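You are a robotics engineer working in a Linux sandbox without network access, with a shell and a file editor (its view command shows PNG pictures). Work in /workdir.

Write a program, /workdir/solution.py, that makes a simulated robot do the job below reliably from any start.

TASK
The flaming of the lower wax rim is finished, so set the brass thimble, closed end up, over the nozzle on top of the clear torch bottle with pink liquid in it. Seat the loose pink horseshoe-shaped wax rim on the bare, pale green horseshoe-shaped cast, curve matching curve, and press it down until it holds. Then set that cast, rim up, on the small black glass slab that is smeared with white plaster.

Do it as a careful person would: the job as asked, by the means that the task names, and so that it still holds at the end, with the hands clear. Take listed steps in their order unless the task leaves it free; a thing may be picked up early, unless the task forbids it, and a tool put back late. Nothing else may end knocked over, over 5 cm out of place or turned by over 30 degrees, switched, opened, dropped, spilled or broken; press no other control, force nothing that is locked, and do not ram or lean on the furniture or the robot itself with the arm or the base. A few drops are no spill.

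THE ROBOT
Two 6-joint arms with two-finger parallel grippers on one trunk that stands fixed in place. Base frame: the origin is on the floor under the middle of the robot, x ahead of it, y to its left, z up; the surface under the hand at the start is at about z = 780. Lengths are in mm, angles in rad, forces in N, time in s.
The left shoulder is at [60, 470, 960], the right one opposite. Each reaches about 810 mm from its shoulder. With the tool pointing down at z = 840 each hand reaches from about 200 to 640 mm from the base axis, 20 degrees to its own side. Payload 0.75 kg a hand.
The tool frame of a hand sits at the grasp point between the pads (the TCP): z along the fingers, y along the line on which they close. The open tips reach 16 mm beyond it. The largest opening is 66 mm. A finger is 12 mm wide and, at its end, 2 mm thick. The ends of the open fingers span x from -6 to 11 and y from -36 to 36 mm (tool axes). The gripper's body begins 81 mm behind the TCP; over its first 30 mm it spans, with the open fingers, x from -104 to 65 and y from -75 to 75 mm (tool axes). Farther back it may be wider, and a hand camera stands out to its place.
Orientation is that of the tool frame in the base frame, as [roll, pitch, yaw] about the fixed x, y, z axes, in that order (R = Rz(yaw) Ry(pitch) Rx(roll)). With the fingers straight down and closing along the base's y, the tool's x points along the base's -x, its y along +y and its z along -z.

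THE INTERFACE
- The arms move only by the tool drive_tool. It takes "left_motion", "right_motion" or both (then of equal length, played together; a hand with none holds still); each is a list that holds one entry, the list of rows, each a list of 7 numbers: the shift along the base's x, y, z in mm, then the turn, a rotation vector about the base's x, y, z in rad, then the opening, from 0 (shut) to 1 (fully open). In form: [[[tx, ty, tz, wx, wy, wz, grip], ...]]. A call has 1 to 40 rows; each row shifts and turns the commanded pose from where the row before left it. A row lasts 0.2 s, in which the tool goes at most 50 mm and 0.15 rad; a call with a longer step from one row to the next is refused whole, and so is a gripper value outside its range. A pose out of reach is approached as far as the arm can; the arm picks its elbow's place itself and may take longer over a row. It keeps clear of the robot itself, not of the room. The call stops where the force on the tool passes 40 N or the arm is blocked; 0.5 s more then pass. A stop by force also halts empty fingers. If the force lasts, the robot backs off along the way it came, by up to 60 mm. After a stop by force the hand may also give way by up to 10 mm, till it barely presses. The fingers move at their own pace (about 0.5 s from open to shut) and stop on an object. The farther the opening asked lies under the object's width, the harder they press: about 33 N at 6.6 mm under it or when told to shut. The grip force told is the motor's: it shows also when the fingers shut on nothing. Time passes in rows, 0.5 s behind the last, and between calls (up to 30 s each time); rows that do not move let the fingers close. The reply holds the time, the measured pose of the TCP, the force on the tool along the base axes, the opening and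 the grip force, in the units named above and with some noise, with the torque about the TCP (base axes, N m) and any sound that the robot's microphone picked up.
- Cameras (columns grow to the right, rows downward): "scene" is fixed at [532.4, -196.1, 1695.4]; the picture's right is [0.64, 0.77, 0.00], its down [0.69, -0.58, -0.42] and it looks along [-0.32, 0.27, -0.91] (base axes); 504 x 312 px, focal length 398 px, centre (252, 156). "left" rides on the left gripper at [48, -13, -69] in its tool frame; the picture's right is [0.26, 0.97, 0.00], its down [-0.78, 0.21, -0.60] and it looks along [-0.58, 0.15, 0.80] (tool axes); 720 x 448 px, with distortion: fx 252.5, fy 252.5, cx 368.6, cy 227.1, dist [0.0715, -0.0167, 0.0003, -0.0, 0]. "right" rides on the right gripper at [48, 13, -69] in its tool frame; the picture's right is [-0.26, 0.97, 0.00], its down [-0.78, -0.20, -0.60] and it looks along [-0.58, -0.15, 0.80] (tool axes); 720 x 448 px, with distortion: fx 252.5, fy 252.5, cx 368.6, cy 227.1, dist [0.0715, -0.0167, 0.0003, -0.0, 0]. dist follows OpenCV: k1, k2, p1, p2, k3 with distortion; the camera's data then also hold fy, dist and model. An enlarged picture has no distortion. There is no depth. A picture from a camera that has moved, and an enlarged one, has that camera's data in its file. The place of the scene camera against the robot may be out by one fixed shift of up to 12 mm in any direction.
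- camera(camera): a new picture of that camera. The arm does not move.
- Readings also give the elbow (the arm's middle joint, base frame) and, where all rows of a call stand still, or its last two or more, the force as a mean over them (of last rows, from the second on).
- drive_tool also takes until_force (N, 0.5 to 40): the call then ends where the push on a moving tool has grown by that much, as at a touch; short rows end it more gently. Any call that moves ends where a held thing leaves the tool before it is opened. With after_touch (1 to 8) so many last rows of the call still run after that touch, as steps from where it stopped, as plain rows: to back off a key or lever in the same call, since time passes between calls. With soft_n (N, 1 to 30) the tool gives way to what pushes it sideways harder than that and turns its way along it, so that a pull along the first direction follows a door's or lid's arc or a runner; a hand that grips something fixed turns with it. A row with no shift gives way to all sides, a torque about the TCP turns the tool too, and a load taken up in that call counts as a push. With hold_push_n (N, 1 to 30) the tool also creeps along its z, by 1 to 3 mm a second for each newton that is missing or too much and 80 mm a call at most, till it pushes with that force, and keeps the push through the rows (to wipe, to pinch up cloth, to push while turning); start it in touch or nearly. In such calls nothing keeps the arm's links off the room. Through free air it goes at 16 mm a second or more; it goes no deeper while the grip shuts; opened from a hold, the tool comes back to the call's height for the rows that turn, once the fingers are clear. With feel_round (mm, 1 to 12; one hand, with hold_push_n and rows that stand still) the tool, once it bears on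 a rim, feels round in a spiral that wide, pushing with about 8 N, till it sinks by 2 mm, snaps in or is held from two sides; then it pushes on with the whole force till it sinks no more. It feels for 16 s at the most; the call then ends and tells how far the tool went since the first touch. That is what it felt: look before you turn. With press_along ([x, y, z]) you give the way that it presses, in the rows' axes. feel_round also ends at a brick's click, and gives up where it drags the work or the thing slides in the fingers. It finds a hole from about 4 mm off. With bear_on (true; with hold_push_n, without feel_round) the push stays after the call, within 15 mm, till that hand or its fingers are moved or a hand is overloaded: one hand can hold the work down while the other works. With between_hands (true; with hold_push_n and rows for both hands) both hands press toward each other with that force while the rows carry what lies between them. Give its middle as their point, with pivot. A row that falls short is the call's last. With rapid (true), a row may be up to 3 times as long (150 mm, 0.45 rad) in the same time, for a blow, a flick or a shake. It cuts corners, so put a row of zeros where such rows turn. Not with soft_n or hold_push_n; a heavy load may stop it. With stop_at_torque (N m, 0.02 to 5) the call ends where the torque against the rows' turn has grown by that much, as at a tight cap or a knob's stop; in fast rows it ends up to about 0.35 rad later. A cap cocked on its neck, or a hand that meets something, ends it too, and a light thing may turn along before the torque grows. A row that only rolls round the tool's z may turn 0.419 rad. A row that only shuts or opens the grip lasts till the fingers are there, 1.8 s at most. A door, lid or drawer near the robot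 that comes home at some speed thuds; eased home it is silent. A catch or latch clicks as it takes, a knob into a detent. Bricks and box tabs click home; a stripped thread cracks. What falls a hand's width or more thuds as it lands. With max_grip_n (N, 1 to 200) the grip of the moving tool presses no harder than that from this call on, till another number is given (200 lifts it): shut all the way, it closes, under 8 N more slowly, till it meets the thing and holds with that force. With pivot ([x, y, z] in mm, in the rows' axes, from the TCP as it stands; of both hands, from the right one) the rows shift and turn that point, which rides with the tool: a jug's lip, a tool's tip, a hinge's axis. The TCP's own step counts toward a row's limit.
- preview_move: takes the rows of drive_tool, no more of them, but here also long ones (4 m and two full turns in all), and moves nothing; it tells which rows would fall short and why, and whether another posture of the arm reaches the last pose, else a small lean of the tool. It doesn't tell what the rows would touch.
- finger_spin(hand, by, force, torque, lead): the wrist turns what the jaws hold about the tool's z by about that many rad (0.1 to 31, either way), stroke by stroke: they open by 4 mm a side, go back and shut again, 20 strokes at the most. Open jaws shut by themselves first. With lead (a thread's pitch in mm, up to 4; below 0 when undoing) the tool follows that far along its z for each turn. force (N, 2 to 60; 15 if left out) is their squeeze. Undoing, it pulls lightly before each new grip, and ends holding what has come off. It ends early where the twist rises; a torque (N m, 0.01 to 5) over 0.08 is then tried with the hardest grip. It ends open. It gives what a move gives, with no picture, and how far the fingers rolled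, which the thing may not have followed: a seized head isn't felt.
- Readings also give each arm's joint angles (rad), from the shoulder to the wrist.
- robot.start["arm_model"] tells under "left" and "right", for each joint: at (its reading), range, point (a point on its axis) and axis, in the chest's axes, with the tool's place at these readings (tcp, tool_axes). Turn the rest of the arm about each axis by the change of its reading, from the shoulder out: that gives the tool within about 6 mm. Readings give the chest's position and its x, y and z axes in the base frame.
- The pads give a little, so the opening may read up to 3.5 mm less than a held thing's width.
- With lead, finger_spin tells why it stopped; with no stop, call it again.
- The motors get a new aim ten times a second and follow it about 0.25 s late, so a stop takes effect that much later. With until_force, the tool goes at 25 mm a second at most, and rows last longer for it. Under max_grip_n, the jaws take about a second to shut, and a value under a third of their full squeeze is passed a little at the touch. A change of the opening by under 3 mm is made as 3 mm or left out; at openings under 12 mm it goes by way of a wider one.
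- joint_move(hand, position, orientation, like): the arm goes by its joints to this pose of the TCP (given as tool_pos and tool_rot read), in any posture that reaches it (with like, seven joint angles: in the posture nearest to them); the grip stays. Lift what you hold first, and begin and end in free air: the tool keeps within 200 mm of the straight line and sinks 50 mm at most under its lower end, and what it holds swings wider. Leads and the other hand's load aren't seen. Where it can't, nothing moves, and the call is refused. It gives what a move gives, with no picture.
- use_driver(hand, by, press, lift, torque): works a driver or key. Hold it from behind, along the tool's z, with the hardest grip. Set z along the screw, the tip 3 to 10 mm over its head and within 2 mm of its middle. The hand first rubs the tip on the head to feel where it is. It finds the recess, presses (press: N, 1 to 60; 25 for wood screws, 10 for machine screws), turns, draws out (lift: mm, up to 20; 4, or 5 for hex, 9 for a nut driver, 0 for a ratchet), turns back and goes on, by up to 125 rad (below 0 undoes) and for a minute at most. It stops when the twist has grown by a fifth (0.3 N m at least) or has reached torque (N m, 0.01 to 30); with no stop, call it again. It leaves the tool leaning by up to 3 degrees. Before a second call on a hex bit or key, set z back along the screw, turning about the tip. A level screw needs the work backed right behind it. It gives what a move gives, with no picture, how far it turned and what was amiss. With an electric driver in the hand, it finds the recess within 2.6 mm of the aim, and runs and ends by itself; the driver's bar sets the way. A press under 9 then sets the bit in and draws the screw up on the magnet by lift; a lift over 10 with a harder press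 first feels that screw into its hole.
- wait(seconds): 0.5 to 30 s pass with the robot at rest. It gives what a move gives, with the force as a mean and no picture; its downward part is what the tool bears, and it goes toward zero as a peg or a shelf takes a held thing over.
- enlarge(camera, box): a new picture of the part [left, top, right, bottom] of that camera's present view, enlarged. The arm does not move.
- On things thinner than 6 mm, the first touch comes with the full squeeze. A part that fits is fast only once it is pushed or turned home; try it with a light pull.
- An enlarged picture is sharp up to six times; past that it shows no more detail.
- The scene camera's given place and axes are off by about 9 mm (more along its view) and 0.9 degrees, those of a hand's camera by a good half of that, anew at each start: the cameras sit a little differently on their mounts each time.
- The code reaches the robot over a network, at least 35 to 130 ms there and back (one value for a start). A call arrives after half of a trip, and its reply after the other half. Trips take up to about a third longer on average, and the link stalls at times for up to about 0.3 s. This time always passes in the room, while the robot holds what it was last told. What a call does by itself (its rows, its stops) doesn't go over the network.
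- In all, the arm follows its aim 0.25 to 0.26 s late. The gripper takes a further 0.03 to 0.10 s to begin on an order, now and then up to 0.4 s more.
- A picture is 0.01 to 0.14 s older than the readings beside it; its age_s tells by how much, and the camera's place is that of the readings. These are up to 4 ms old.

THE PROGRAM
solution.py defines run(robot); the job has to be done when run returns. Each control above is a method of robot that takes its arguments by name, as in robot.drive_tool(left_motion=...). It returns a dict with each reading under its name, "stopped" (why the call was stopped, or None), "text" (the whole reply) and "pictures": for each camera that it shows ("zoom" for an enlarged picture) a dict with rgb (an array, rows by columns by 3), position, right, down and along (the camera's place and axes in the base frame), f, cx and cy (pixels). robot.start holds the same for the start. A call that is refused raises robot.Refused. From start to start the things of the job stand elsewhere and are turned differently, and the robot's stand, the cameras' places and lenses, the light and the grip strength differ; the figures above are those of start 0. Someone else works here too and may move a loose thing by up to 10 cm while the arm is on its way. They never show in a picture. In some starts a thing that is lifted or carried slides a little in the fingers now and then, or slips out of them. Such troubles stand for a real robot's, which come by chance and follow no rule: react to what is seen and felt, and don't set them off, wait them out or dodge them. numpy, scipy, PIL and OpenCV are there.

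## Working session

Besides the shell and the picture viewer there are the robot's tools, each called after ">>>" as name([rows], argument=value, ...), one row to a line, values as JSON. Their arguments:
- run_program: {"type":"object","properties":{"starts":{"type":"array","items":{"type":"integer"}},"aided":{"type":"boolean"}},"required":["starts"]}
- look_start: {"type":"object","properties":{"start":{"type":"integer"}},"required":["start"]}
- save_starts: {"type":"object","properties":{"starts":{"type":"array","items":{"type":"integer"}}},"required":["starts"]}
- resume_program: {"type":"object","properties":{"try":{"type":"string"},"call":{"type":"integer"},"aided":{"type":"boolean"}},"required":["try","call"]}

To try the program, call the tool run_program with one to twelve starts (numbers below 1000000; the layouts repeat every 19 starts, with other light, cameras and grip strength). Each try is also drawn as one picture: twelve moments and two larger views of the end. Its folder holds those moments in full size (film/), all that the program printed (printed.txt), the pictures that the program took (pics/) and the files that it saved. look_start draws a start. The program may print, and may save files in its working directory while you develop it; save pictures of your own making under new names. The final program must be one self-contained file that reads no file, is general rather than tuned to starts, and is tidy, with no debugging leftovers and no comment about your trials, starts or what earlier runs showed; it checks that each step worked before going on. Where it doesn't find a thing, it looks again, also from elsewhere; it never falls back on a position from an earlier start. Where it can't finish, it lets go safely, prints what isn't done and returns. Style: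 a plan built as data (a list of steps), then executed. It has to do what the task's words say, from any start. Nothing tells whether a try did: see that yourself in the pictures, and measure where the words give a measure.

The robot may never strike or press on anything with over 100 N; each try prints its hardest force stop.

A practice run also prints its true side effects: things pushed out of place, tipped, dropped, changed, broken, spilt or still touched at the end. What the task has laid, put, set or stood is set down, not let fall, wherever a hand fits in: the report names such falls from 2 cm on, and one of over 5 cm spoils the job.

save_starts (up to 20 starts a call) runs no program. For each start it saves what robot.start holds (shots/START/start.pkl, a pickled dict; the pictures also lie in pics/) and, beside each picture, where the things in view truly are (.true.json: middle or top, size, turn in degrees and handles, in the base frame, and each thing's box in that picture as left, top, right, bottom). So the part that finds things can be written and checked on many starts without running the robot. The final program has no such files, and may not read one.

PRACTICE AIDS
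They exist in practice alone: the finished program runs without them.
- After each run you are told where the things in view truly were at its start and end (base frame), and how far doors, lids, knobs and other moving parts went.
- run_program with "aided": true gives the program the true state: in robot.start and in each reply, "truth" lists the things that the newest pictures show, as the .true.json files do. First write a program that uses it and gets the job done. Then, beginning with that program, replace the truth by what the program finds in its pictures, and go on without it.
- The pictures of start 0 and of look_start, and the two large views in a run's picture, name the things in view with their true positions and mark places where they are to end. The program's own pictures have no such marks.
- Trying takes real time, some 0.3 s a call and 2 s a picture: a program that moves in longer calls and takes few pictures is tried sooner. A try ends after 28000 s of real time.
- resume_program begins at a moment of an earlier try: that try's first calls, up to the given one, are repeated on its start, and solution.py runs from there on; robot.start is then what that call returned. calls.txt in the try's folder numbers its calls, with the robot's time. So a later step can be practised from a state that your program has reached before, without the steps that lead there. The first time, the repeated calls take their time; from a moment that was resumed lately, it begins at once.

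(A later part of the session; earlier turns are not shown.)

>>> run_program(starts=[0], aided=true)

```text
start 0: the program ran to its end; ended at 25 s after 21 calls; force stops 0; side effects: none; picture: runs/003_start0/film.png
truly, at the start (base frame, mm): tall snuffing thimble middle [325.0, -228.0, 797.0], turned -35.0 degrees; torch head middle [473.0, -75.0, 916.0], turned 21.0 degrees; lower jaw cast middle [295.0, 145.0, 791.0], turned -15.0 degrees; mixing slab middle [476.0, 79.0, 782.0], turned 144.0 degrees; lower wax rim middle [344.0, 20.0, 790.0], turned -90.0 degrees; alcohol torch middle [473.0, -75.0, 843.0], turned 21.0 degrees; plaster lump middle [434.0, 79.0, 789.0], turned 147.0 degrees; hot rim plate middle [570.0, -134.0, 789.0], turned -87.0 degrees
truly, at the end (base frame, mm): tall snuffing thimble middle [325.0, -228.0, 797.0], turned -35.0 degrees; torch head middle [473.0, -75.0, 916.0], turned 21.0 degrees; lower jaw cast middle [295.0, 145.0, 791.0], turned -15.0 degrees; mixing slab middle [476.0, 79.0, 782.0], turned 144.0 degrees; plaster lump middle [434.0, 79.0, 789.0], turned 147.0 degrees; alcohol torch middle [473.0, -75.0, 843.0], turned 21.0 degrees; lower wax rim middle [344.0, 20.0, 790.0], turned -90.0 degrees; hot rim plate middle [570.0, -134.0, 789.0], turned -87.0 degrees; wax stick middle [679.0, 243.0, 785.0], turned -117.0 degrees; wax stick middle [694.0, 239.0, 786.0], turned -120.0 degrees; wax scoop middle [732.0, 184.0, 783.0], turned 37.0 degrees; tooth box lid middle [757.0, 79.0, 793.0], turned to -0.0 degrees (shut 0.0, open 170.0); tooth box middle [757.0, 79.0, 785.0], turned -164.0 degrees; wax spatula middle [684.0, 280.0, 790.0], turned -130.0 degrees; tooth box lid middle [774.0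, 109.0, 825.0], turned to -0.0 degrees (shut 0.0, open 170.0); tooth box middle [765.0, 108.0, 785.0], turned -164.0 degrees
truly, parts that move: curing box door turns from 0 (shut) to 115 (open) degrees: 0 at the start, 0 to 0 on the way, 0 at the end; start button slides from 0 (shut) to 3 (open) mm: -0 at the start, -0 to -0 on the way, -0 at the end; tooth box lid turns from 0 (shut) to 170 (open) degrees: -0 at the start, -0 to -0 on the way, -0 at the end; tooth box lid turns from 0 (shut) to 170 (open) degrees: -0 at the start, -0 to -0 on the way, -0 at the end; tooth box lid turns from 0 (shut) to 170 (open) degrees: -0 at the start, -0 to -0 on the way, -0 at the end; tooth box lid turns from 0 (shut) to 170 (open) degrees: -0 at the start, -0 to -0 on the way, -0 at the end
: 0, 'foot_top_z': [785.0, 794.0]}, {'name': 'hot rim plate', 'centre': [570.0, -134.0, 789.0], 'size': [202.0, 75.0, 18.0], 'yaw': -87.0, 'tilt': 0, 'foot_top_z': [780.0, 798.0]}]
right want [ 300 -230  950] err [-0.4 -1.5 -2.6] [-0.49  0.8  -0.09] [10.7, 11.4, -0.1] None [] 2.2
clock: 2.2
left_tool_pos: [270.5, 106.0, 1091.9]
left_tool_rot: [3.131, -0.005, -3.141]
left_wrist_force: [-2.1, 3.4, -3.1]
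left_mean force: [-2.08, 3.6, -3.32]
left_torque: [-0.13, -0.15, -0.02]
left_grip_width: 66.0
left_finger_force: 0.1
left_joint angles: [1.045, 0.236, 0.0, 1.155, 0.0, 1.763, 1.045]
left_elbow: [123.9, 359.1, 1238.1]
right_tool_pos: [299.6, -231.5, 947.4]
right_tool_rot: [-3.133, -0.014, 3.14]
right_wrist_force: [10.7, 11.4, -0.1]
right_mean force: [10.27, 11.55, 0.8]
right_torque: [-0.32, 0.29, -0.03]
right_grip_width: 66.0
right_finger_force: 0.1
right_joint angles: [0.78, 0.012, 0.0, 1.943, 0.005, 1.204, 0.78]
right_elbow: [105.1, -426.1, 1259.1]
right joints allow a turn about the tool's z of: [2.269, -3.84]
chest position: [0.1, -0.0, 959.7]
chest axes: [[1.0, 0.0, 0.0], [0.0, 1.0, 0.0], [0.0, 0.0, 1.0]]
right want [ 325 -228  870] err [ 0.7  1.2 11. ] [ 1.18 -0.97 -0.08] [1.4, 2.2, 6.7] None [] 4.0
right want [ 325 -228 1000] err [ -0.8  -1.3 -17.1] [-1.12  1.09 -0.08] [-0.4, -0.4, -9.0] None [] 5.9
right want [ 440  -75 1000] err [ 1.7 -1.  10.6] [ 0.67 -0.69  0.32] [-20.3, -22.5, -10.3] None [] 8.4
right want [380 -75 960] err [ -1.9  -1.7 -16.6] [-1.41  1.03  0.1 ] [17.6, 20.2, 2.1] None [] 10.1
{'position': array([ 331.8,  -63.5, 1011.7]), 'right': array([ 0.2539,  0.9668, -0.0282]), 'down': array([ 0.7867, -0.1894,  0.5876]), 'along': array([ 0.5627, -0.1714, -0.8087]), 'f': 639.0, 'cx': 331.7, 'cy': 143.8, 'age_s': 0.03, 'rgb': (450, 720, 3)}
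2.53 times; it has an f, cx and cy of its own
right want [ 300 -250 1050] err [ 2.4  7.2 12.2] [ 1.18 -0.92 -0.08] [9.7, 11.2, 4.6] None [] 12.9
left want [344  20 880] err [-1.9  3.6  0.8] [-0.09  0.11 -0.09] [-9.6, 14.2, 1.1] None [] 15.7
left want [295 145 880] err [ 0.8 -1.  -9. ] [ 0.78  0.8  -0.1 ] [10.1, -14.2, -4.1] None [] 17.9
left want [295 145 840] err [ 1.9 -1.6 15.5] [-1.47 -1.2   0.08] [1.8, -2.5, 6.5] None [] 19.5
left want [476  79 880] err [-4.5 -0.8 -6.9] [0.32 0.23 0.09] [-23.3, 22.7, -3.6] None [] 22.0
left want [476  79 880] err [ 0.4  0.  -0.3] [0.32 0.23 0.09] [-24.9, 22.7, -3.5] None [] 23.4
left want [476  79 880] err [ 0.6  1.3 -6.8] [0.21 0.46 0.09] [14.2, -14.4, 3.6] None [] 24.6
```

```bash
cd /workdir; ls runs/003_start0 runs/003_start0/pics runs/003_start0/film; cat runs/003_start0/calls.txt | cut -c1-200; head -c 600 runs/003_start0/printed.txt
```

```text
runs/003_start0:
calls.txt
film
film.png
pics
printed.txt
solution.py

runs/003_start0/film:
00_0s.png
01_0s.png
02_6s.png
03_6s.png
04_13s.png
05_13s.png
06_18s.png
07_18s.png
08_23s.png
09_23s.png
10_25s.png
11_25s.png

runs/003_start0/pics:
000_left.json
000_left.png
000_right.json
000_right.png
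000_scene.json
000_scene.png
002_zoom.json
002_zoom.png
004_zoom.json
004_zoom.png
008_zoom.json
008_zoom.png
010_zoom.json
010_zoom.png
014_zoom.json
014_zoom.png
016_zoom.json
016_zoom.png
019_zoom.json
019_zoom.png
021_zoom.json
021_zoom.png
025_zoom.json
025_zoom.png
1 2.2 s drive_tool
2 2.3 s enlarge
3 4.0 s drive_tool
4 4.1 s enlarge
5 5.9 s drive_tool
6 8.4 s drive_tool
7 8.5 s enlarge
8 10.1 s drive_tool
9 10.2 s enlarge
10 12.9 s drive_tool
11 15.7 s drive_tool
12 15.8 s enlarge
13 17.9 s drive_tool
14 18.0 s enlarge
15 19.5 s drive_tool
16 19.6 s enlarge
17 22.0 s drive_tool
18 22.1 s enlarge
19 23.4 s drive_tool
20 24.6 s drive_tool
21 24.7 s enlarge
<class 'list'> [{'name': 'tall snuffing thimble', 'centre': [325.0, -228.0, 797.0], 'size': [30.0, 29.0, 34.0], 'yaw': -35.0, 'tilt': 0, 'foot_top_z': [780.0, 814.0]}, {'name': 'torch head', 'centre': [473.0, -75.0, 916.0], 'size': [34.0, 33.0, 44.0], 'yaw': 21.0, 'tilt': 0, 'foot_top_z': [894.0, 939.0]}, {'name': 'lower jaw cast', 'centre': [295.0, 145.0, 791.0], 'size': [72.0, 70.0, 21.0], 'yaw': -15.0, 'tilt': 0, 'foot_top_z': [780.0, 801.0]}, {'name': 'mixing slab', 'centre': [476.0, 79.0, 782.0], 'size': [125.0, 95.0, 5.0], 'yaw': 144.0, 'tilt': 0, 'foot_top_z': [780.0, 785.0]}, {'name': 
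```

View /workdir/runs/003_start0/film.png

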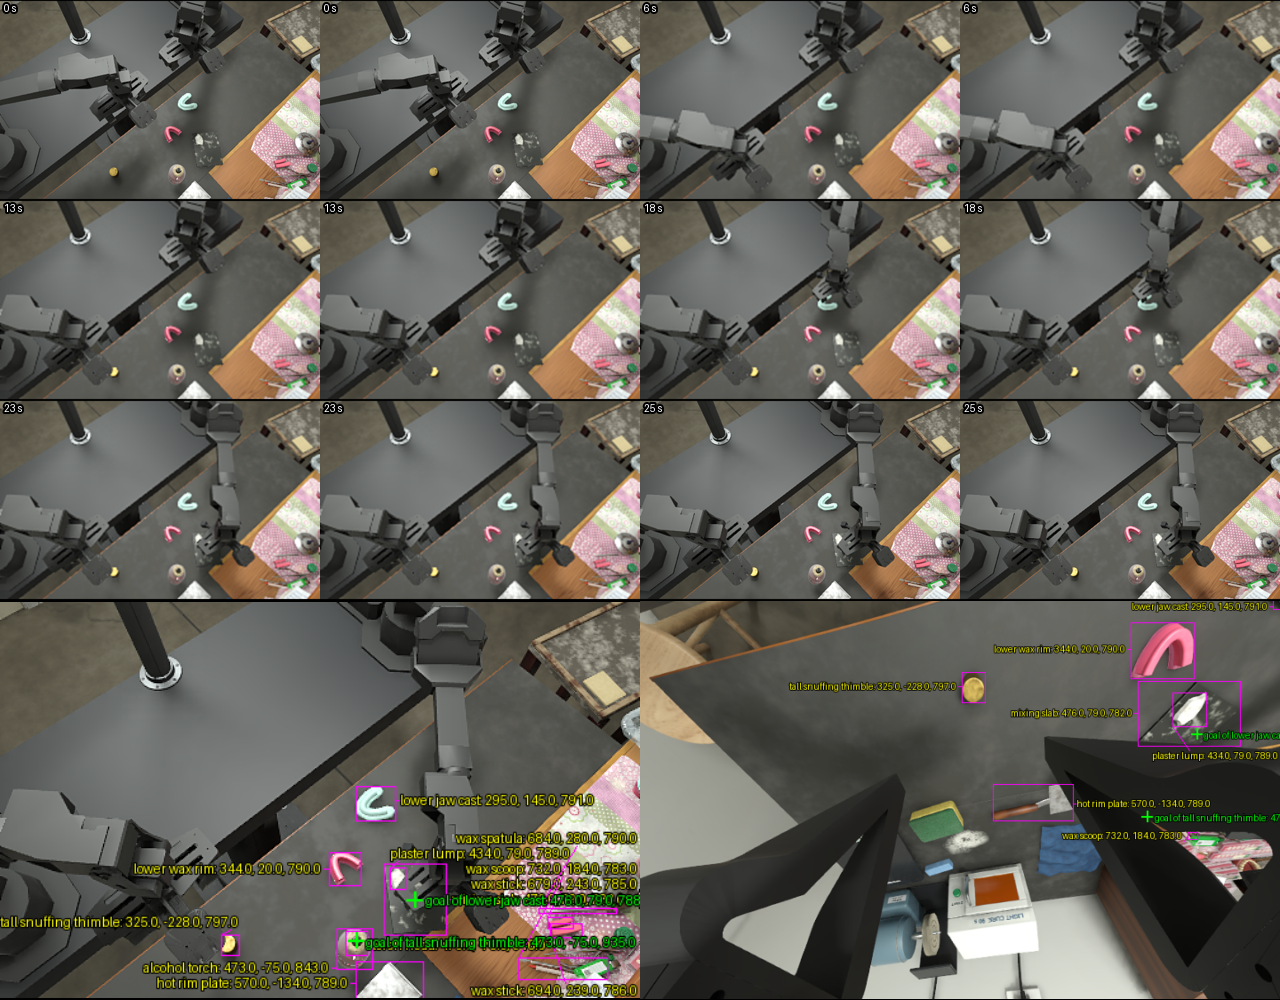

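```bash
cd /workdir; cat > dev/mont.py <<'E'
import cv2, numpy as np, sys
# usage: mont.py out cols width files...
out,cols,w=sys.argv[1],int(sys.argv[2]),int(sys.argv[3])
ims=[]
for f in sys.argv[4:]:
    m=cv2.imread(f); s=w/m.shape[1]
    m=cv2.resize(m,(w,int(m.shape[0]*s)),interpolation=cv2.INTER_AREA if s<1 else cv2.INTER_CUBIC)
    cv2.putText(m,'/'.join(f.split('/')[-3::2])[-34:],(3,14),0,0.45,(0,255,255),1); ims.append(m)
h=max(m.shape[0] for m in ims)
ims=[np.pad(m,((0,h-m.shape[0]),(0,0),(0,0))) for m in ims]
while len(ims)%cols: ims.append(ims[0]*0)
cv2.imwrite(out,np.vstack([np.hstack(ims[r:r+cols]) for r in range(0,len(ims),cols)]))
E
python3 dev/mont.py dev/m.png 3 540 runs/003_start0/pics/0*zoom.png; python3 -c "
import cv2,glob
for f in sorted(glob.glob('runs/003_start0/pics/*zoom.png')): print(f,cv2.imread(f).shape, open(f[:-3]+'json').read())"
```

```text
runs/003_start0/pics/002_zoom.png (450, 720, 3) {"position": [253.0, -219.2, 1015.8], "right": [0.2575, 0.9663, -0.0109], "down": [0.7835, -0.2021, 0.5876], "along": [0.5655, -0.1599, -0.8091], "f": 580.6, "cx": 379.1, "cy": 374.3, "age_s": 0.049}
runs/003_start0/pics/004_zoom.png (450, 720, 3) {"position": [276.8, -216.6, 948.3], "right": [0.2571, 0.966, 0.0251], "down": [0.7651, -0.2194, 0.6054], "along": [0.5903, -0.1364, -0.7955], "f": 575.3, "cx": 378.9, "cy": 284.9, "age_s": 0.046}
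runs/003_start0/pics/008_zoom.png (450, 720, 3) {"position": [393.0, -65.4, 1077.9], "right": [0.2512, 0.9678, 0.0148], "down": [0.7689, -0.2089, 0.6042], "along": [0.5879, -0.1403, -0.7967], "f": 575.3, "cx": 378.9, "cy": 284.9, "age_s": 0.043}
runs/003_start0/pics/010_zoom.png (450, 720, 3) {"position": [331.8, -63.5, 1011.7], "right": [0.2539, 0.9668, -0.0282], "down": [0.7867, -0.1894, 0.5876], "along": [0.5627, -0.1714, -0.8087], "f": 639.0, "cx": 331.7, "cy": 143.8, "age_s": 0.03}
runs/003_start0/pics/014_zoom.png (450, 720, 3) {"position": [295.2, 11.9, 949.7], "right": [-0.255, 0.967, -0.0008], "down": [0.777, 0.2054, 0.5951], "along": [0.5756, 0.1512, -0.8036], "f": 585.0, "cx": 379.3, "cy": 420.0, "age_s": 0.038}
runs/003_start0/pics/016_zoom.png (450, 720, 3) {"position": [249.8, 131.2, 940.0], "right": [-0.2538, 0.967, 0.0177], "down": [0.7838, 0.1949, 0.5897], "along": [0.5668, 0.1635, -0.8075], "f": 585.0, "cx": 379.3, "cy": 420.0, "age_s": 0.024}
runs/003_start0/pics/019_zoom.png (450, 720, 3) {"position": [248.8, 133.3, 923.4], "right": [-0.2575, 0.9658, -0.0304], "down": [0.7625, 0.2224, 0.6076], "along": [0.5937, 0.1333, -0.7936], "f": 447.8, "cx": 374.4, "cy": 321.5, "age_s": 0.021}
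runs/003_start0/pics/021_zoom.png (450, 720, 3) {"position": [425.0, 65.9, 941.9], "right": [-0.2576, 0.9663, 0.0059], "down": [0.7772, 0.2036, 0.5954], "along": [0.5742, 0.158, -0.8034], "f": 450.2, "cx": 374.4, "cy": 355.9, "age_s": 0.039}
runs/003_start0/pics/025_zoom.png (312, 504, 3) {"position": [532.4, -196.1, 1695.4], "right": [0.6437, 0.7652, 0.0], "down": [0.6944, -0.5842, -0.4201], "along": [-0.3215, 0.2704, -0.9075], "f": 776.5, "cx": 138.9, "cy": 50.7, "age_s": 0.057}
```

View /workdir/dev/m.png

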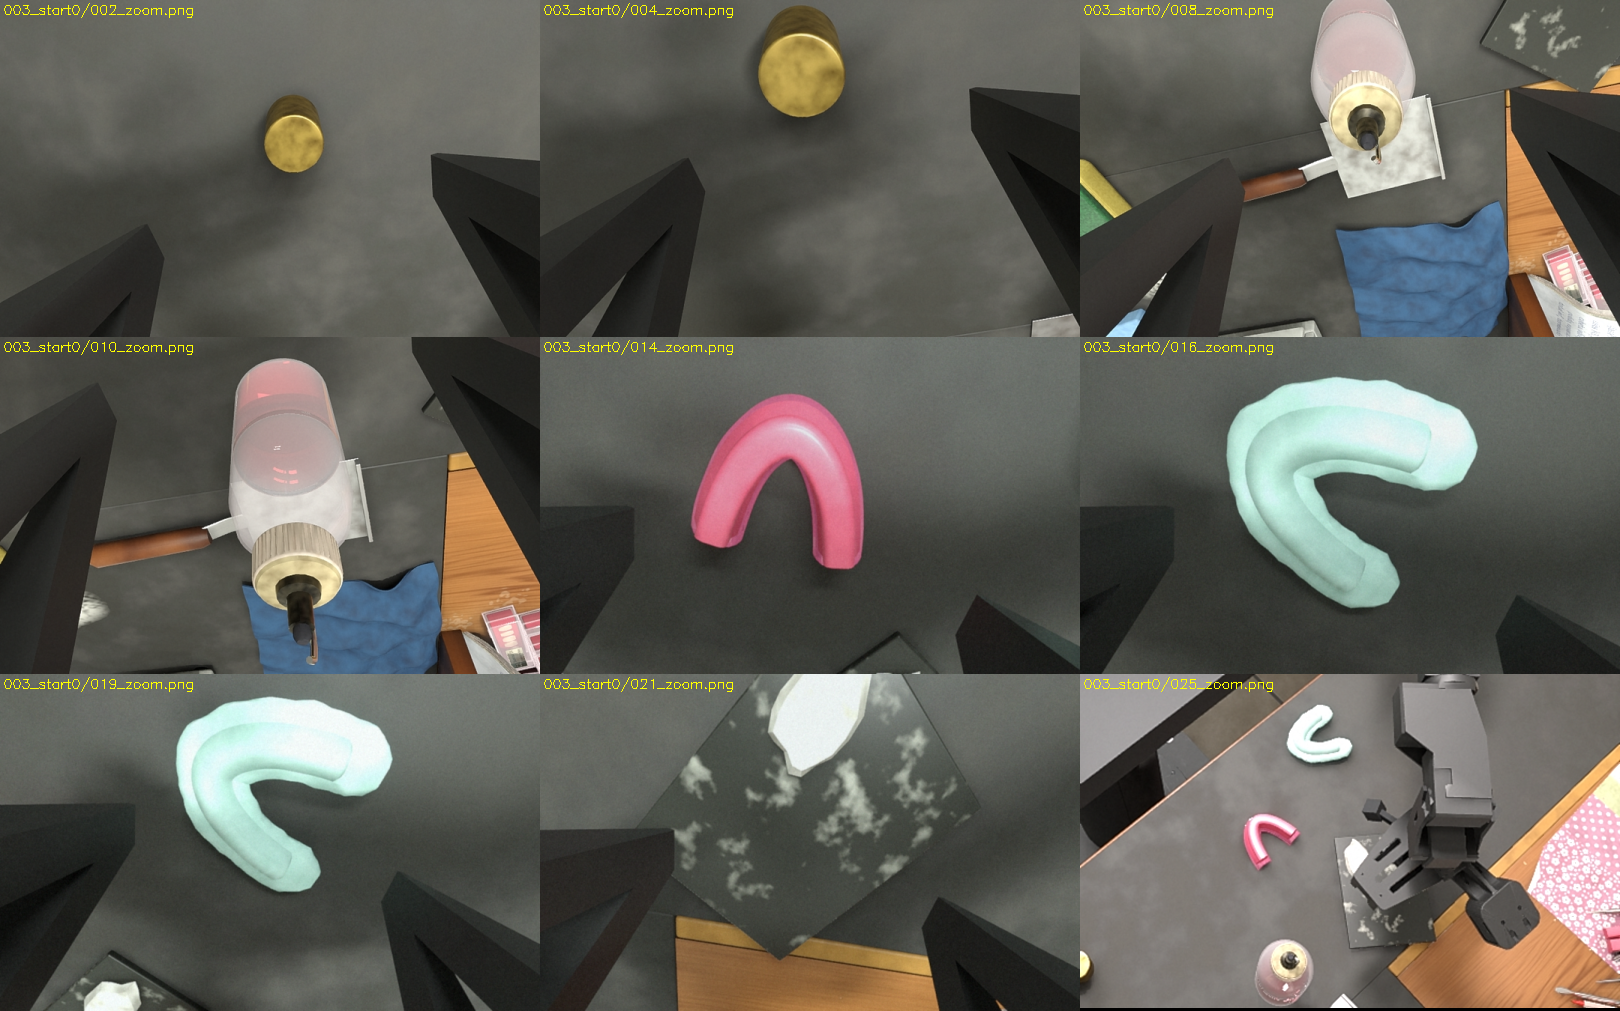

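```bash
cd /workdir; cat > dev/exp_head.py <<'E'
import numpy as np, pickle
from scipy.spatial.transform import Rotation as Rot
R0=np.diag([-1.,1,-1])
def Rz(a): return Rot.from_rotvec([0,0,a]).as_matrix()
def Rv(v): return Rot.from_rotvec(v).as_matrix()
class X:
    def __init__(s,robot):
        s.r=robot; s.s=robot.start; s.log=[dict(kind='start',rep=robot.start)]
        s.cmd={h:s.pose(h) for h in ('left','right')}; s.g={h:s.s[h+'_grip_width']/66 for h in ('left','right')}
    def pose(s,h):
        return np.array(s.s[h+'_tool_pos']), Rot.from_euler('xyz',s.s[h+'_tool_rot']).as_matrix()
    def rows(s,h,rows,tag='',**k):
        s.s=s.r.drive_tool(**{h+'_motion':[[list(map(float,r)) for r in rows]]},**k)
        p,R=s.cmd[h]
        for r in rows: p=p+np.array(r[:3]); R=Rv(r[3:6])@R
        s.cmd[h]=(p,R); s.g[h]=rows[-1][6]
        s.log.append(dict(kind='move',h=h,cmd=s.cmd[h],rep=s.s,tag=tag,rows=rows,k=k))
    def go(s,h,p,R=R0,g=None,v=30,still=1,tag='',**k):
        g=min(1,s.g[h]) if g is None else g
        p0,r0=s.cmd[h]; d=np.array(p,float)-p0; w=Rot.from_matrix(R@r0.T).as_rotvec()
        n=int(max(np.linalg.norm(d)/v,np.linalg.norm(w)/0.13))+1
        s.rows(h,[[*(d/n),*(w/n),g]]*n+[[0]*6+[g]]*still,tag,**k)
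    def pic(s,c,box=None,tag=''):
        r=s.r.camera(camera=c) if box is None else s.r.enlarge(camera=c,box=[int(b) for b in box])
        s.log.append(dict(kind='pic',c=c,box=box,rep=r,state=s.s,tag=tag)); return r
    def save(s,n='log.pkl'): pickle.dump(s.log,open(n,'wb'))
E
cat dev/exp_head.py - > solution.py <<'E'
def run(robot):
    x=X(robot); h='left'
    P=np.array([340.,150,900])
    x.go(h,P,tag='first')
    for ax in range(3):
        e=np.eye(3)[ax]
        for d in [3,6,9,12,15,18,15,12,9,6,3,0,-3,-6,-9,-12,-15,-18,-15,-12,-9,-6,-3,0]:
            x.go(h,P+d*e,tag=f'ax{ax} {d}',still=0)
    x.go(h,P,tag='still')
    x.go(h,P,tag='still',still=5)
    x.go(h,P,g=0,tag='shut')
    x.go(h,P,g=0,tag='shut')
    x.go(h,P,g=1,tag='open')
    x.go(h,P+[0,0,20],tag='up')
    x.go(h,P+[0,0,20],g=0.5,tag='half')
    x.go(h,P+[0,0,20],g=0,tag='shut')
    x.go(h,P+[0,0,20],g=1,tag='open')
    x.go(h,P+[0,0,40],tag='up')
    x.go(h,P+[0,0,40],tag='0')
    x.go(h,P+[0.3,0,40.3],tag='tiny')
    x.go(h,P+[0.3,0,40.3],tag='0')
    x.s=robot.wait(seconds=5); x.log.append(dict(kind='move',h=h,cmd=x.cmd[h],rep=x.s,tag='wait'))
    rng=np.random.default_rng(0)
    for i in range(40):
        x.go(h,[rng.uniform(280,500),rng.uniform(0,280),rng.uniform(970,1020)],Rz(rng.uniform(-1,1))@Rv([*rng.uniform(-.1,.1,2),0])@R0,tag='rand',still=0)
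    x.save()
E
```

```text
(no output)
```

>>> run_program(starts=[0])

```text
start 0: the program ran to its end; ended at 166 s after 127 calls; force stops 0; side effects: none; picture: runs/004_start0/film.png
truly, at the start (base frame, mm): tall snuffing thimble middle [325.0, -228.0, 797.0], turned -35.0 degrees; torch head middle [473.0, -75.0, 916.0], turned 21.0 degrees; lower jaw cast middle [295.0, 145.0, 791.0], turned -15.0 degrees; mixing slab middle [476.0, 79.0, 782.0], turned 144.0 degrees; lower wax rim middle [344.0, 20.0, 790.0], turned -90.0 degrees; alcohol torch middle [473.0, -75.0, 843.0], turned 21.0 degrees; plaster lump middle [434.0, 79.0, 789.0], turned 147.0 degrees; hot rim plate middle [570.0, -134.0, 789.0], turned -87.0 degrees
truly, at the end (base frame, mm): tall snuffing thimble middle [325.0, -228.0, 797.0], turned -35.0 degrees; torch head middle [473.0, -75.0, 916.0], turned 21.0 degrees; lower jaw cast middle [295.0, 145.0, 791.0], turned -15.0 degrees; mixing slab middle [476.0, 79.0, 782.0], turned 144.0 degrees; plaster lump middle [434.0, 79.0, 789.0], turned 147.0 degrees; lower wax rim middle [344.0, 20.0, 790.0], turned -90.0 degrees; alcohol torch middle [473.0, -75.0, 843.0], turned 21.0 degrees; hot rim plate middle [570.0, -134.0, 789.0], turned -87.0 degrees; wax stick middle [679.0, 243.0, 785.0], turned -117.0 degrees; wax spatula middle [684.0, 280.0, 790.0], turned -130.0 degrees
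truly, parts that move: pliers handle turns from 0 (shut) to -22 (open) degrees: 0 at the start, 0 to 0 on the way, 0 at the end; tooth box lid turns from 0 (shut) to 170 (open) degrees: -0 at the start, -0 to -0 on the way, -0 at the end; tooth box lid turns from 0 (shut) to 170 (open) degrees: -0 at the start, -0 to -0 on the way, -0 at the end; tooth box lid turns from 0 (shut) to 170 (open) degrees: -0 at the start, -0 to -0 on the way, -0 at the end; tooth box lid turns from 0 (shut) to 170 (open) degrees: -0 at the start, -0 to -0 on the way, -0 at the end; tooth box lid turns from 0 (shut) to 170 (open) degrees: -0 at the start, -0 to -0 on the way, -0 at the end
```

```bash
cd /workdir; cat > dev/kin.py <<'E'
import numpy as np, pickle
from scipy.spatial.transform import Rotation as Rot
J=[0,1,3,4,5,6]
class Arm:
    def __init__(s,m,chest=(0,0,960.)):
        s.at=np.array(m['at'])[J]; s.pt=np.array(m['point'])[J]+chest; s.ax=np.array(m['axis'])[J]; s.ax/=np.linalg.norm(s.ax,axis=1)[:,None]
        s.tcp=np.array(m['tcp'])+chest; s.R=Rot.from_matrix(np.array(m['tool_axes']).T).as_matrix()
    def fk(s,q,full=False):
        R=np.eye(3); t=np.zeros(3); P=[];A=[];F=[]
        for i in range(6):
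            P.append(R@s.pt[i]+t); A.append(R@s.ax[i])
            Ri=Rot.from_rotvec(s.ax[i]*(q[i]-s.at[i])).as_matrix()
            t=t+R@(s.pt[i]-Ri@s.pt[i]); R=R@Ri; F.append((R,t))
        p=R@s.tcp+t
        if full: return p,R@s.R,np.array(P),np.array(A),F
        return p,R@s.R
    def jac(s,q):
        p,R,P,A,_=s.fk(q,True)
        return p,R,np.vstack([np.cross(A,p-P).T,A.T])
    def ik(s,p,R,q):
        q=np.array(q,float)
        for _ in range(20):
            p0,R0,Jm=s.jac(q)
            e=np.r_[p-p0,Rot.from_matrix(R@R0.T).as_rotvec()]
            q+=np.linalg.solve(Jm,e)
            if np.abs(e).max()<1e-6: break
        return q
def pose(s,h): return np.array(s[h+'_tool_pos']), Rot.from_euler('xyz',s[h+'_tool_rot']).as_matrix()
E
cat > dev/a1.py <<'E'
from kin import *
import sys
np.set_printoptions(precision=1,suppress=True,linewidth=200)
L=pickle.load(open(sys.argv[1]+'/log.pkl','rb'))
A=Arm(L[0]['rep']['arm_model']['left'])
for e in L[1:]:
    s=e['rep'];h=e['h'];p,R=pose(s,h);q=np.array(s[h+'_joint angles'])[J]
    pf,Rf=A.fk(q); qm=A.ik(p,R,q); qc=A.ik(*e['cmd'],q)
    print(f"{e['tag']:8s}",'err',p-e['cmd'][0],'dq mrad',(qm-qc)*1000,'fk',pf-p,'F',np.array(s[h+'_wrist_force']))
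E
python3 dev/a1.py runs/004_start0 | head -105
```

```text
first    err [ 0.9 -0.3  7.3] dq mrad [ -1.8 -16.6  -0.9   1.6   2.1   1. ] fk [-0.2  0.5 -0.3] F [ 1.7 -2.3  6.1]
ax0 3    err [-1.   1.   5.6] dq mrad [ -0.7 -17.6   6.9   2.1   0.9   2. ] fk [-0.1 -0.   0.1] F [-4.6  3.8  3.4]
ax0 6    err [-3.   2.2  3.3] dq mrad [  1.1 -18.2  16.4   1.7  -2.9   4. ] fk [0.4 0.4 0.3] F [-10.8  10.6  -0.9]
ax0 9    err [-3.7  3.   2.5] dq mrad [  1.  -20.3  22.7   1.7  -7.1   3.9] fk [ 0.5  0.1 -0.1] F [-11.1  10.5  -0.9]
ax0 12   err [-3.8  3.2  2.7] dq mrad [  0.5 -22.6  25.6   2.4  -9.9   3.1] fk [-0.5 -0.3  0. ] F [-12.3  11.4  -2.4]
ax0 15   err [-4.1  2.7  4. ] dq mrad [  1.7 -23.8  22.9   2.4  -6.    4.3] fk [ 0.1  0.4 -0.1] F [-12.1  11.9  -2. ]
ax0 18   err [-4.4  2.8  4. ] dq mrad [  2.  -23.8  23.1   2.5  -4.7   4.5] fk [ 0.3  0.3 -0.2] F [-11.9  11.5  -2.5]
ax0 15   err [-0.8  2.9  3. ] dq mrad [ -4.3 -15.3  13.3   2.5  -3.4  -1.7] fk [-0.2  0.1 -0.2] F [-1.7  2.1  1.7]
ax0 12   err [0.8 2.8 2.2] dq mrad [-6.9 -9.1  6.3  2.7  0.1 -4.3] fk [ 0.4 -0.2  0.3] F [ 6.2 -5.2  4.1]
ax0 9    err [0.5 2.7 0.2] dq mrad [-6.3 -2.5  3.3  2.9  3.8 -3.9] fk [ 0.3  0.5 -0.2] F [ 7.7 -7.2  2.8]
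ax0 6    err [ 0.6  3.7 -3. ] dq mrad [-7.9  3.6  5.4  2.5  2.  -5.4] fk [-0.  -0.2  0. ] F [ 9.1 -9.9  2.4]
ax0 3    err [-0.1  3.7 -5.8] dq mrad [-6.5  9.1  7.1  2.1 -0.3 -5.8] fk [0.  0.1 0.1] F [ 11.1 -10.7  -0.1]
ax0 0    err [-0.5  4.  -8.3] dq mrad [-6.5 15.4  6.6  2.7  0.9 -4.2] fk [ 0.4 -0.   0.2] F [ 13.1 -12.9  -0.7]
ax0 -3   err [-0.9  4.6 -9. ] dq mrad [-6.2 15.3  9.6  1.4 -0.4 -3.3] fk [ 0.5 -0.1 -0.2] F [ 14.5 -13.6  -1.7]
ax0 -6   err [-1.5  3.9 -8.9] dq mrad [-4.  15.5  8.9  1.6 -0.  -1.3] fk [-0.3 -0.1 -0.6] F [ 14.  -14.9  -1.4]
ax0 -9   err [-2.   4.  -8.2] dq mrad [-3.3 13.4  9.8  1.8  1.2 -0.7] fk [ 0.3  0.  -0.2] F [ 13.5 -14.2  -1.6]
ax0 -12  err [-2.2  3.9 -7.9] dq mrad [-2.8 12.8  9.6  1.9  1.9 -0.2] fk [-0.  -0.2 -0.2] F [ 12.8 -14.2  -2.3]
ax0 -15  err [-2.1  3.8 -8.4] dq mrad [-2.9 14.   9.8  2.1  0.6 -0.4] fk [-0.2  0.3 -0.2] F [ 13.4 -14.9  -2. ]
ax0 -18  err [-2.1  3.8 -7.5] dq mrad [-2.9 12.7  8.5  2.2  3.1 -0.4] fk [ 0.3  0.1 -0.1] F [ 12.6 -14.3  -2. ]
ax0 -15  err [-5.1  3.8 -7.5] dq mrad [ 2.7  7.1 17.1  2.2  0.1  5.1] fk [ 0.3  0.1 -0.1] F [ 4.8 -6.7 -3.6]
ax0 -12  err [-5.4  4.7 -6.8] dq mrad [ 1.6  1.3 23.4  2.5 -3.9  4. ] fk [ 0.  -0.5  0.3] F [-3.7  3.9 -5.9]
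ax0 -9   err [-5.4  3.9 -4.5] dq mrad [ 2.5 -4.6 23.8  3.2 -5.6  4.6] fk [-0.1  0.1 -0.1] F [-6.8  6.  -6.3]
ax0 -6   err [-5.   3.9 -2.3] dq mrad [  1.6 -10.8  25.3   3.3  -7.2   3.7] fk [ 0.5 -0.1  0.1] F [-7.9  6.8 -4.5]
ax0 -3   err [-3.7  3.1  0.8] dq mrad [  1.  -15.6  21.2   2.   -6.2   3.7] fk [-0.6  0.2 -0.3] F [-9.9 10.4 -3.4]
ax0 0    err [-4.2  3.5  2.3] dq mrad [  1.  -22.5  26.5   2.4  -9.5   3.6] fk [ 0.1 -0.1  0.5] F [-10.9  10.1  -1.6]
ax1 3    err [-2.6  1.7  2.8] dq mrad [  0.9 -16.   14.5   2.4  -4.    3.5] fk [ 0.   0.1 -0. ] F [ 0.3 -1.6  2.2]
ax1 6    err [-2.5  0.7  1.3] dq mrad [ 2.1 -8.2  7.9  2.8  0.4  4.5] fk [-0.2  0.2  0.1] F [ 5.7 -7.2  3.9]
ax1 9    err [-2.2  0.9 -1.2] dq mrad [ 0.8 -1.6  6.9  3.8 -0.1  2.8] fk [ 0.1 -0.5  0.7] F [ 6.4 -8.6  1.9]
ax1 12   err [-2.7  1.4 -3.4] dq mrad [1.4 4.6 5.6 2.7 3.5 3.8] fk [-0.   0.3 -0. ] F [  9.4 -10.4   1. ]
ax1 15   err [-2.7  1.7 -6.1] dq mrad [ 1.1 10.8  6.1  2.1  1.8  3.7] fk [ 0.1 -0.   0.5] F [ 10.8 -12.6  -0.6]
ax1 18   err [-3.3  1.7 -8.2] dq mrad [ 1.8 15.7  6.7  3.   1.3  3.9] fk [-0.2 -0.2 -0.3] F [ 12.  -15.   -2.4]
ax1 15   err [-3.2  4.9 -8.3] dq mrad [-3.7  9.1 17.1  3.  -2.5 -1.6] fk [0.4 0.  0.6] F [ 4.6 -4.1 -4.7]
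ax1 12   err [-4.3  7.  -7.9] dq mrad [-5.1  1.7 26.9  3.1 -5.  -3. ] fk [0.6 0.1 0.2] F [-1.7  2.3 -5.8]
ax1 9    err [-3.2  6.5 -5.5] dq mrad [-5.7 -3.2 25.5  2.  -6.3 -3. ] fk [-0.4 -0.1  0.2] F [-3.6  6.9 -6.2]
ax1 6    err [-3.8  6.1 -3.2] dq mrad [ -4.7 -10.8  28.6   4.   -8.3  -4.9] fk [ 0.3 -0.   0.6] F [-7.1  8.3 -5.8]
ax1 3    err [-2.1  5.7  0.6] dq mrad [ -5.9 -16.7  23.6   1.3  -5.3  -4.8] fk [-0.1  0.1  0.3] F [-8.2 10.5 -3.1]
ax1 0    err [-1.8  6.1  2.6] dq mrad [ -7.4 -24.   27.7   2.4  -9.2  -4.8] fk [ 0.  -0.3 -0.4] F [-10.3  13.7  -2.1]
ax1 -3   err [-1.9  5.9  3.7] dq mrad [ -7.1 -25.8  26.5   3.1  -7.   -4.8] fk [ 0.1 -0.3  0.3] F [-10.6  13.5  -1.9]
ax1 -6   err [-2.1  5.9  3.4] dq mrad [ -6.3 -26.2  28.5   2.2  -9.2  -3.6] fk [-0.1  0.1  0.1] F [-10.5  13.2  -2.2]
ax1 -9   err [-2.   5.7  3.8] dq mrad [ -6.  -26.2  27.1   2.2  -7.9  -3.4] fk [ 0.4 -0.   0. ] F [-11.6  12.9  -2.6]
ax1 -12  err [-1.6  5.8  3.8] dq mrad [ -6.8 -25.7  26.5   2.2  -7.8  -4.1] fk [-0.1 -0.4  0.3] F [-11.2  13.7  -2.9]
ax1 -15  err [-1.7  5.6  3.2] dq mrad [ -6.2 -24.7  27.3   2.1  -9.6  -3.5] fk [ 0.6  0.2 -0.2] F [-9.9 14.  -1. ]
ax1 -18  err [-2.   5.8  2.8] dq mrad [ -6.2 -24.9  29.2   2.9 -10.7  -3.8] fk [ 0.2 -0.3  0.2] F [-10.5  13.5  -1.5]
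ax1 -15  err [-2.   2.7  2.8] dq mrad [ -1.4 -17.2  17.    2.2  -5.4   1.3] fk [ 0.2 -0.2  0.2] F [-1.4  1.3  2.9]
ax1 -12  err [-2.2  1.2  1.6] dq mrad [ 0.9 -9.1  8.6  2.8  0.6  3.4] fk [0.1 0.1 0. ] F [ 5.6 -7.8  4. ]
ax1 -9   err [-3.2  2.1 -2. ] dq mrad [ 1.7 -3.  12.1  1.9 -0.3  4.5] fk [0.1 0.1 0.1] F [  7.5 -10.8   1.6]
ax1 -6   err [-2.9  2.2 -4.1] dq mrad [ 0.8  2.8 10.7  2.2 -0.5  3.5] fk [ 0.2 -0.3  0. ] F [  9.6 -11.6   0.7]
ax1 -3   err [-3.5  2.  -6.8] dq mrad [ 1.6 10.5  8.6  3.6  1.6  3.6] fk [-0.2  0.  -0.2] F [ 11.  -14.4  -0.1]
ax1 0    err [-3.4  2.3 -9.3] dq mrad [ 1.5 16.3  9.   2.4 -0.2  5.9] fk [0.2 0.  0.4] F [ 11.8 -15.6  -2. ]
ax2 3    err [ -3.1   3.4 -11.2] dq mrad [-0.7 16.9 15.   2.2 -6.8  1.7] fk [-0.2 -0.3  0.1] F [ 4.3 -6.  -6.8]
ax2 6    err [ -4.    4.1 -11.8] dq mrad [ 0.  15.5 19.5  1.6 -7.7  2.7] fk [-0.2  0.1  0.2] F [ 1.7 -4.4 -8.2]
ax2 9    err [ -4.7   5.  -12.9] dq mrad [-0.7 16.2 22.3  2.8 -6.4  3.5] fk [-0.4  0.2  0.2] F [-1.3  0.2 -9.8]
ax2 12   err [ -4.5   5.2 -12.4] dq mrad [-1.3 15.2 22.1  2.8 -5.1  2.9] fk [ 0.6 -0.2  0.3] F [-0.4  0.4 -9.6]
ax2 15   err [ -4.4   5.3 -12.4] dq mrad [-1.6 14.8 22.5  2.8 -5.2  2.6] fk [0.2 0.1 0.2] F [  0.    0.1 -10.7]
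ax2 18   err [ -4.2   4.8 -12.9] dq mrad [-1.2 16.7 21.4  2.8 -5.9  3. ] fk [ 0.2  0.4 -0.1] F [  0.2  -0.8 -10.1]
ax2 15   err [-4.2  4.8 -9.7] dq mrad [-1.2 12.7 15.9  2.8  3.5  3. ] fk [0.4 0.2 0.3] F [ 2.6 -5.2 -4.9]
ax2 12   err [-3.2  3.7 -7. ] dq mrad [-1.   8.7 12.2  2.1  2.8  3.6] fk [0.3 0.2 0.5] F [ 6.  -8.6 -1.6]
ax2 9    err [-2.1  2.4 -4.4] dq mrad [-1.   5.8  7.2  2.3  2.9  1.6] fk [0.2 0.4 0.4] F [  9.2 -11.6   0.3]
ax2 6    err [-2.1  2.1 -2.7] dq mrad [-1.1  1.6  7.4  3.5  2.5  1.1] fk [0.5 0.3 0.8] F [  8.2 -10.5   2.2]
ax2 3    err [-2.1  2.2 -1.4] dq mrad [-0.5 -1.9  8.1  1.8  2.6  2.4] fk [0.3 0.4 0.6] F [ 8.1 -9.2  1.7]
ax2 0    err [-1.7  1.9  0.7] dq mrad [-0.9 -6.3  7.2  2.2  2.9  0.8] fk [ 0.4  0.2 -0.2] F [ 6.7 -9.   2.7]
ax2 -3   err [-1.4  2.1  2.4] dq mrad [ -2.  -10.7   7.9   2.8   2.9   0.4] fk [-0.   0.1 -0.5] F [ 5.9 -7.2  3.4]
ax2 -6   err [-1.3  2.   4.1] dq mrad [ -1.9 -14.4   7.4   2.6   4.3   0.6] fk [ 0.2 -0.1 -0. ] F [ 3.7 -5.6  4.6]
ax2 -9   err [-0.8  1.6  6.2] dq mrad [ -2.  -18.    5.4   2.3   5.7   0.5] fk [-0.1  0.1 -0.2] F [ 1.8 -2.4  5.7]
ax2 -12  err [-1.1  1.9  7.1] dq mrad [ -2.5 -23.2  10.2   3.6   1.8  -0.5] fk [ 0.  -0.  -0.2] F [ 2.5 -2.7  6.4]
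ax2 -15  err [-0.9  1.4  7.6] dq mrad [ -2.  -24.2  10.    3.4   0.2   0. ] fk [-0.1  0.3 -0.5] F [ 2.1 -1.8  7.4]
ax2 -18  err [-0.5  1.2  8.3] dq mrad [ -2.4 -24.2   7.3   3.4   2.8  -0.4] fk [ 0.1 -0.1  0.5] F [ 1.3 -1.9  6.6]
ax2 -15  err [-0.7  1.3  4.7] dq mrad [ -2.2 -19.4  13.2   3.4  -7.9  -0.2] fk [0.1 0.  0.6] F [ 1.8 -1.9  3.8]
ax2 -12  err [-1.8  2.6  1.6] dq mrad [ -1.9 -14.8  17.4   2.4  -8.1   0.6] fk [ 0.3 -0.2  0.7] F [-4.2  5.5 -0.6]
ax2 -9   err [-2.7  3.6 -1.4] dq mrad [ -1.7 -10.6  21.9   2.1 -10.5   0.9] fk [ 0.2 -0.2  0.7] F [-4.3  3.8 -2.3]
ax2 -6   err [-3.4  4.7 -3.9] dq mrad [-2.  -6.2 24.2  1.8 -9.2  0.7] fk [-0.2  0.1  0.2] F [-6.5  7.4 -5.6]
ax2 -3   err [-3.9  5.3 -6. ] dq mrad [ -2.6  -2.7  26.5   2.9 -10.1  -0.3] fk [ 0.1 -0.3  0.4] F [-6.5  5.6 -5.7]
ax2 0    err [-3.4  4.6 -6.8] dq mrad [-2.1  2.1 21.9  2.3 -8.1  0.4] fk [ 0.1 -0.2  0.6] F [-4.3  6.9 -6.6]
still    err [-3.5  4.7 -6.7] dq mrad [-2.1  1.5 22.4  2.3 -8.1  0.4] fk [ 0.2 -0.3  0.5] F [-1.9  3.2 -6.6]
still    err [-3.5  4.7 -6.7] dq mrad [-2.1  1.5 22.4  2.3 -8.1  0.4] fk [ 0.2 -0.3  0.5] F [-3.1  2.  -6.7]
shut     err [-3.5  4.4 -6.4] dq mrad [-2.9  1.7 21.1  5.3 -7.  -9.8] fk [0.4 0.5 0.2] F [-0.7 -0.3 -5.3]
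shut     err [-3.5  4.4 -6.4] dq mrad [-2.9  1.7 21.1  5.3 -7.  -9.8] fk [0.4 0.5 0.2] F [-2.  -0.3 -5. ]
open     err [-3.5  4.4 -6.4] dq mrad [ -3.9   1.2  21.8   7.5  -8.1 -11.8] fk [-0.1 -0.   0.2] F [-0.6  0.7 -6.7]
up       err [ -4.3   5.4 -13.5] dq mrad [ -4.5  16.4  24.    8.4  -7.1 -13.6] fk [0.6 0.3 0.4] F [-1.   0.  -9.6]
half     err [ -4.3   5.4 -13. ] dq mrad [ -4.8  13.5  26.5   9.  -10.3 -12.1] fk [ 0.6  0.3 -0.1] F [ 2.5 -3.8 -7.1]
shut     err [ -4.2   5.4 -12.6] dq mrad [ -4.9  13.2  25.6   9.   -9.1 -12.2] fk [0.6 0.2 0.3] F [ 2.  -3.7 -7.7]
open     err [ -4.2   5.4 -12.6] dq mrad [ -4.9  13.2  25.6   9.   -9.1 -12.2] fk [0.6 0.2 0.3] F [ 3.8 -4.8 -5.9]
up       err [ -3.7   4.5 -14. ] dq mrad [ -4.4  14.7  27.7   8.8 -14.1 -11.1] fk [0.7 0.3 0.3] F [-0.1  1.2 -9.7]
0        err [ -3.7   4.5 -13.9] dq mrad [ -4.4  14.6  27.5   8.8 -13.8 -11.1] fk [0.7 0.3 0.2] F [ -0.1   0.2 -10.3]
tiny     err [ -4.    4.6 -13.4] dq mrad [ -4.   13.1  27.9   8.8 -12.7 -10.7] fk [0.6 0.3 0. ] F [ 0.4  0.9 -9.8]
0        err [ -4.    4.6 -13.4] dq mrad [ -4.   13.1  27.9   8.8 -12.7 -10.7] fk [0.6 0.3 0. ] F [-0.8  0.  -9.9]
wait     err [ -4.    4.6 -13.4] dq mrad [ -4.   13.1  27.9   8.8 -12.7 -10.7] fk [0.6 0.3 0. ] F [  0.   -0.1 -10.1]
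rand     err [-1.4  3.3  0.9] dq mrad [-10.7 -12.   18.6  23.8   0.6   1.8] fk [0.4 0.3 0.2] F [-20.4  24.   -8.4]
rand     err [  0.3  -0.7 -10.1] dq mrad [ 2.9 24.7 -2.5 -4.9  3.8 -9.7] fk [-0.3 -0.3  0.2] F [ 17.1 -15.4   3.4]
rand     err [-19.6  73.8  -4.8] dq mrad [   -56.6 -32006.6  63945.1     -8.6 -31924.5   6768.1] fk [ 0.1  0.5 -0.3] F [-10.1  10.3  -1.4]
rand     err [-17.6  72.8  -9. ] dq mrad [ -75.2 -189.   310.8  -12.2  -86.7  468.4] fk [ 0.1 -0.1  0.4] F [ 12.4 -12.6   1.5]
rand     err [-21.1  71.6   0.9] dq mrad [ -76.2 -261.   421.4  -11.7 -136.6  445.3] fk [ 0.2  0.3 -0. ] F [-15.2  13.3  -8.3]
rand     err [-19.4  72.5   5.2] dq mrad [ -79.3 -242.2  377.4   -8.  -125.3  475. ] fk [ 0.4  0.5 -0.1] F [ 2.7 -1.1  7.6]
rand     err [-16.3  70.   -5. ] dq mrad [-136.5 -146.7  197.6   -6.6  -34.   401.9] fk [-0.1 -0.3 -0.3] F [14.6 -7.3  1.5]
rand     err [-20.6  73.6   0.9] dq mrad [ -77.5 -237.2  371.3   -5.6 -112.7  450.8] fk [-0.3 -0.   0.1] F [-12.5  13.   -5.5]
rand     err [-18.   68.6  -1.7] dq mrad [-119.5 -184.   189.6    3.2    5.7  420.6] fk [ 0.1  0.  -0.6] F [10.  -9.9  4. ]
rand     err [-18.2  76.8   1. ] dq mrad [ -55.1 -271.9  428.4   -8.2 -142.6  493.8] fk [0.3 0.  0.1] F [-10.3  14.7  -6.3]
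rand     err [-19.6  71.3   2.2] dq mrad [ -57.4 -253.6  401.6  -11.7 -137.3  476.5] fk [0.3 0.2 0.6] F [-8.5  9.3 -2.5]
rand     err [-16.6  66.   -0.4] dq mrad [-136.4 -157.2  178.9  -10.8  -14.7  403.6] fk [-0.2  0.3 -0.2] F [10.9 -8.4  0.9]
rand     err [-21.3  72.1   1.2] dq mrad [-137.3 -165.5  205.4  -27.9  -31.7  394. ] fk [0.3 0.  0.2] F [-13.3   5.3  -5.2]
rand     err [-20.9  74.2  -1.3] dq mrad [ -88.6 -335.9  598.8  -14.2 -248.7  435.1] fk [ 0.2  0.4 -0.1] F [-19.6  13.1  -9.1]
rand     err [-17.4  70.6  -4.5] dq mrad [-126.3 -147.8  198.7    2.4   -1.   397.5] fk [ 0.1 -0.2 -0.1] F [13.6 -9.6  3.9]
rand     err [-21.4  71.5   1.6] dq mrad [-122.5 -158.1  246.8  -24.5  -74.5  409.4] fk [-0.   0.5  0.3] F [-18.1   5.4  -5.1]
rand     err [-13.5  71.4  -1.4] dq mrad [-168.5 -151.1  155.4   -4.7   15.8  368.7] fk [ 0.1 -0.   0.4] F [12.2 -7.2  3.4]
rand     err [-22.7  72.6   0.8] dq mrad [-127.1 -163.6  240.   -20.2  -62.4  410.2] fk [ 0.1 -0.2  0.5] F [-16.    4.5  -6.1]
```

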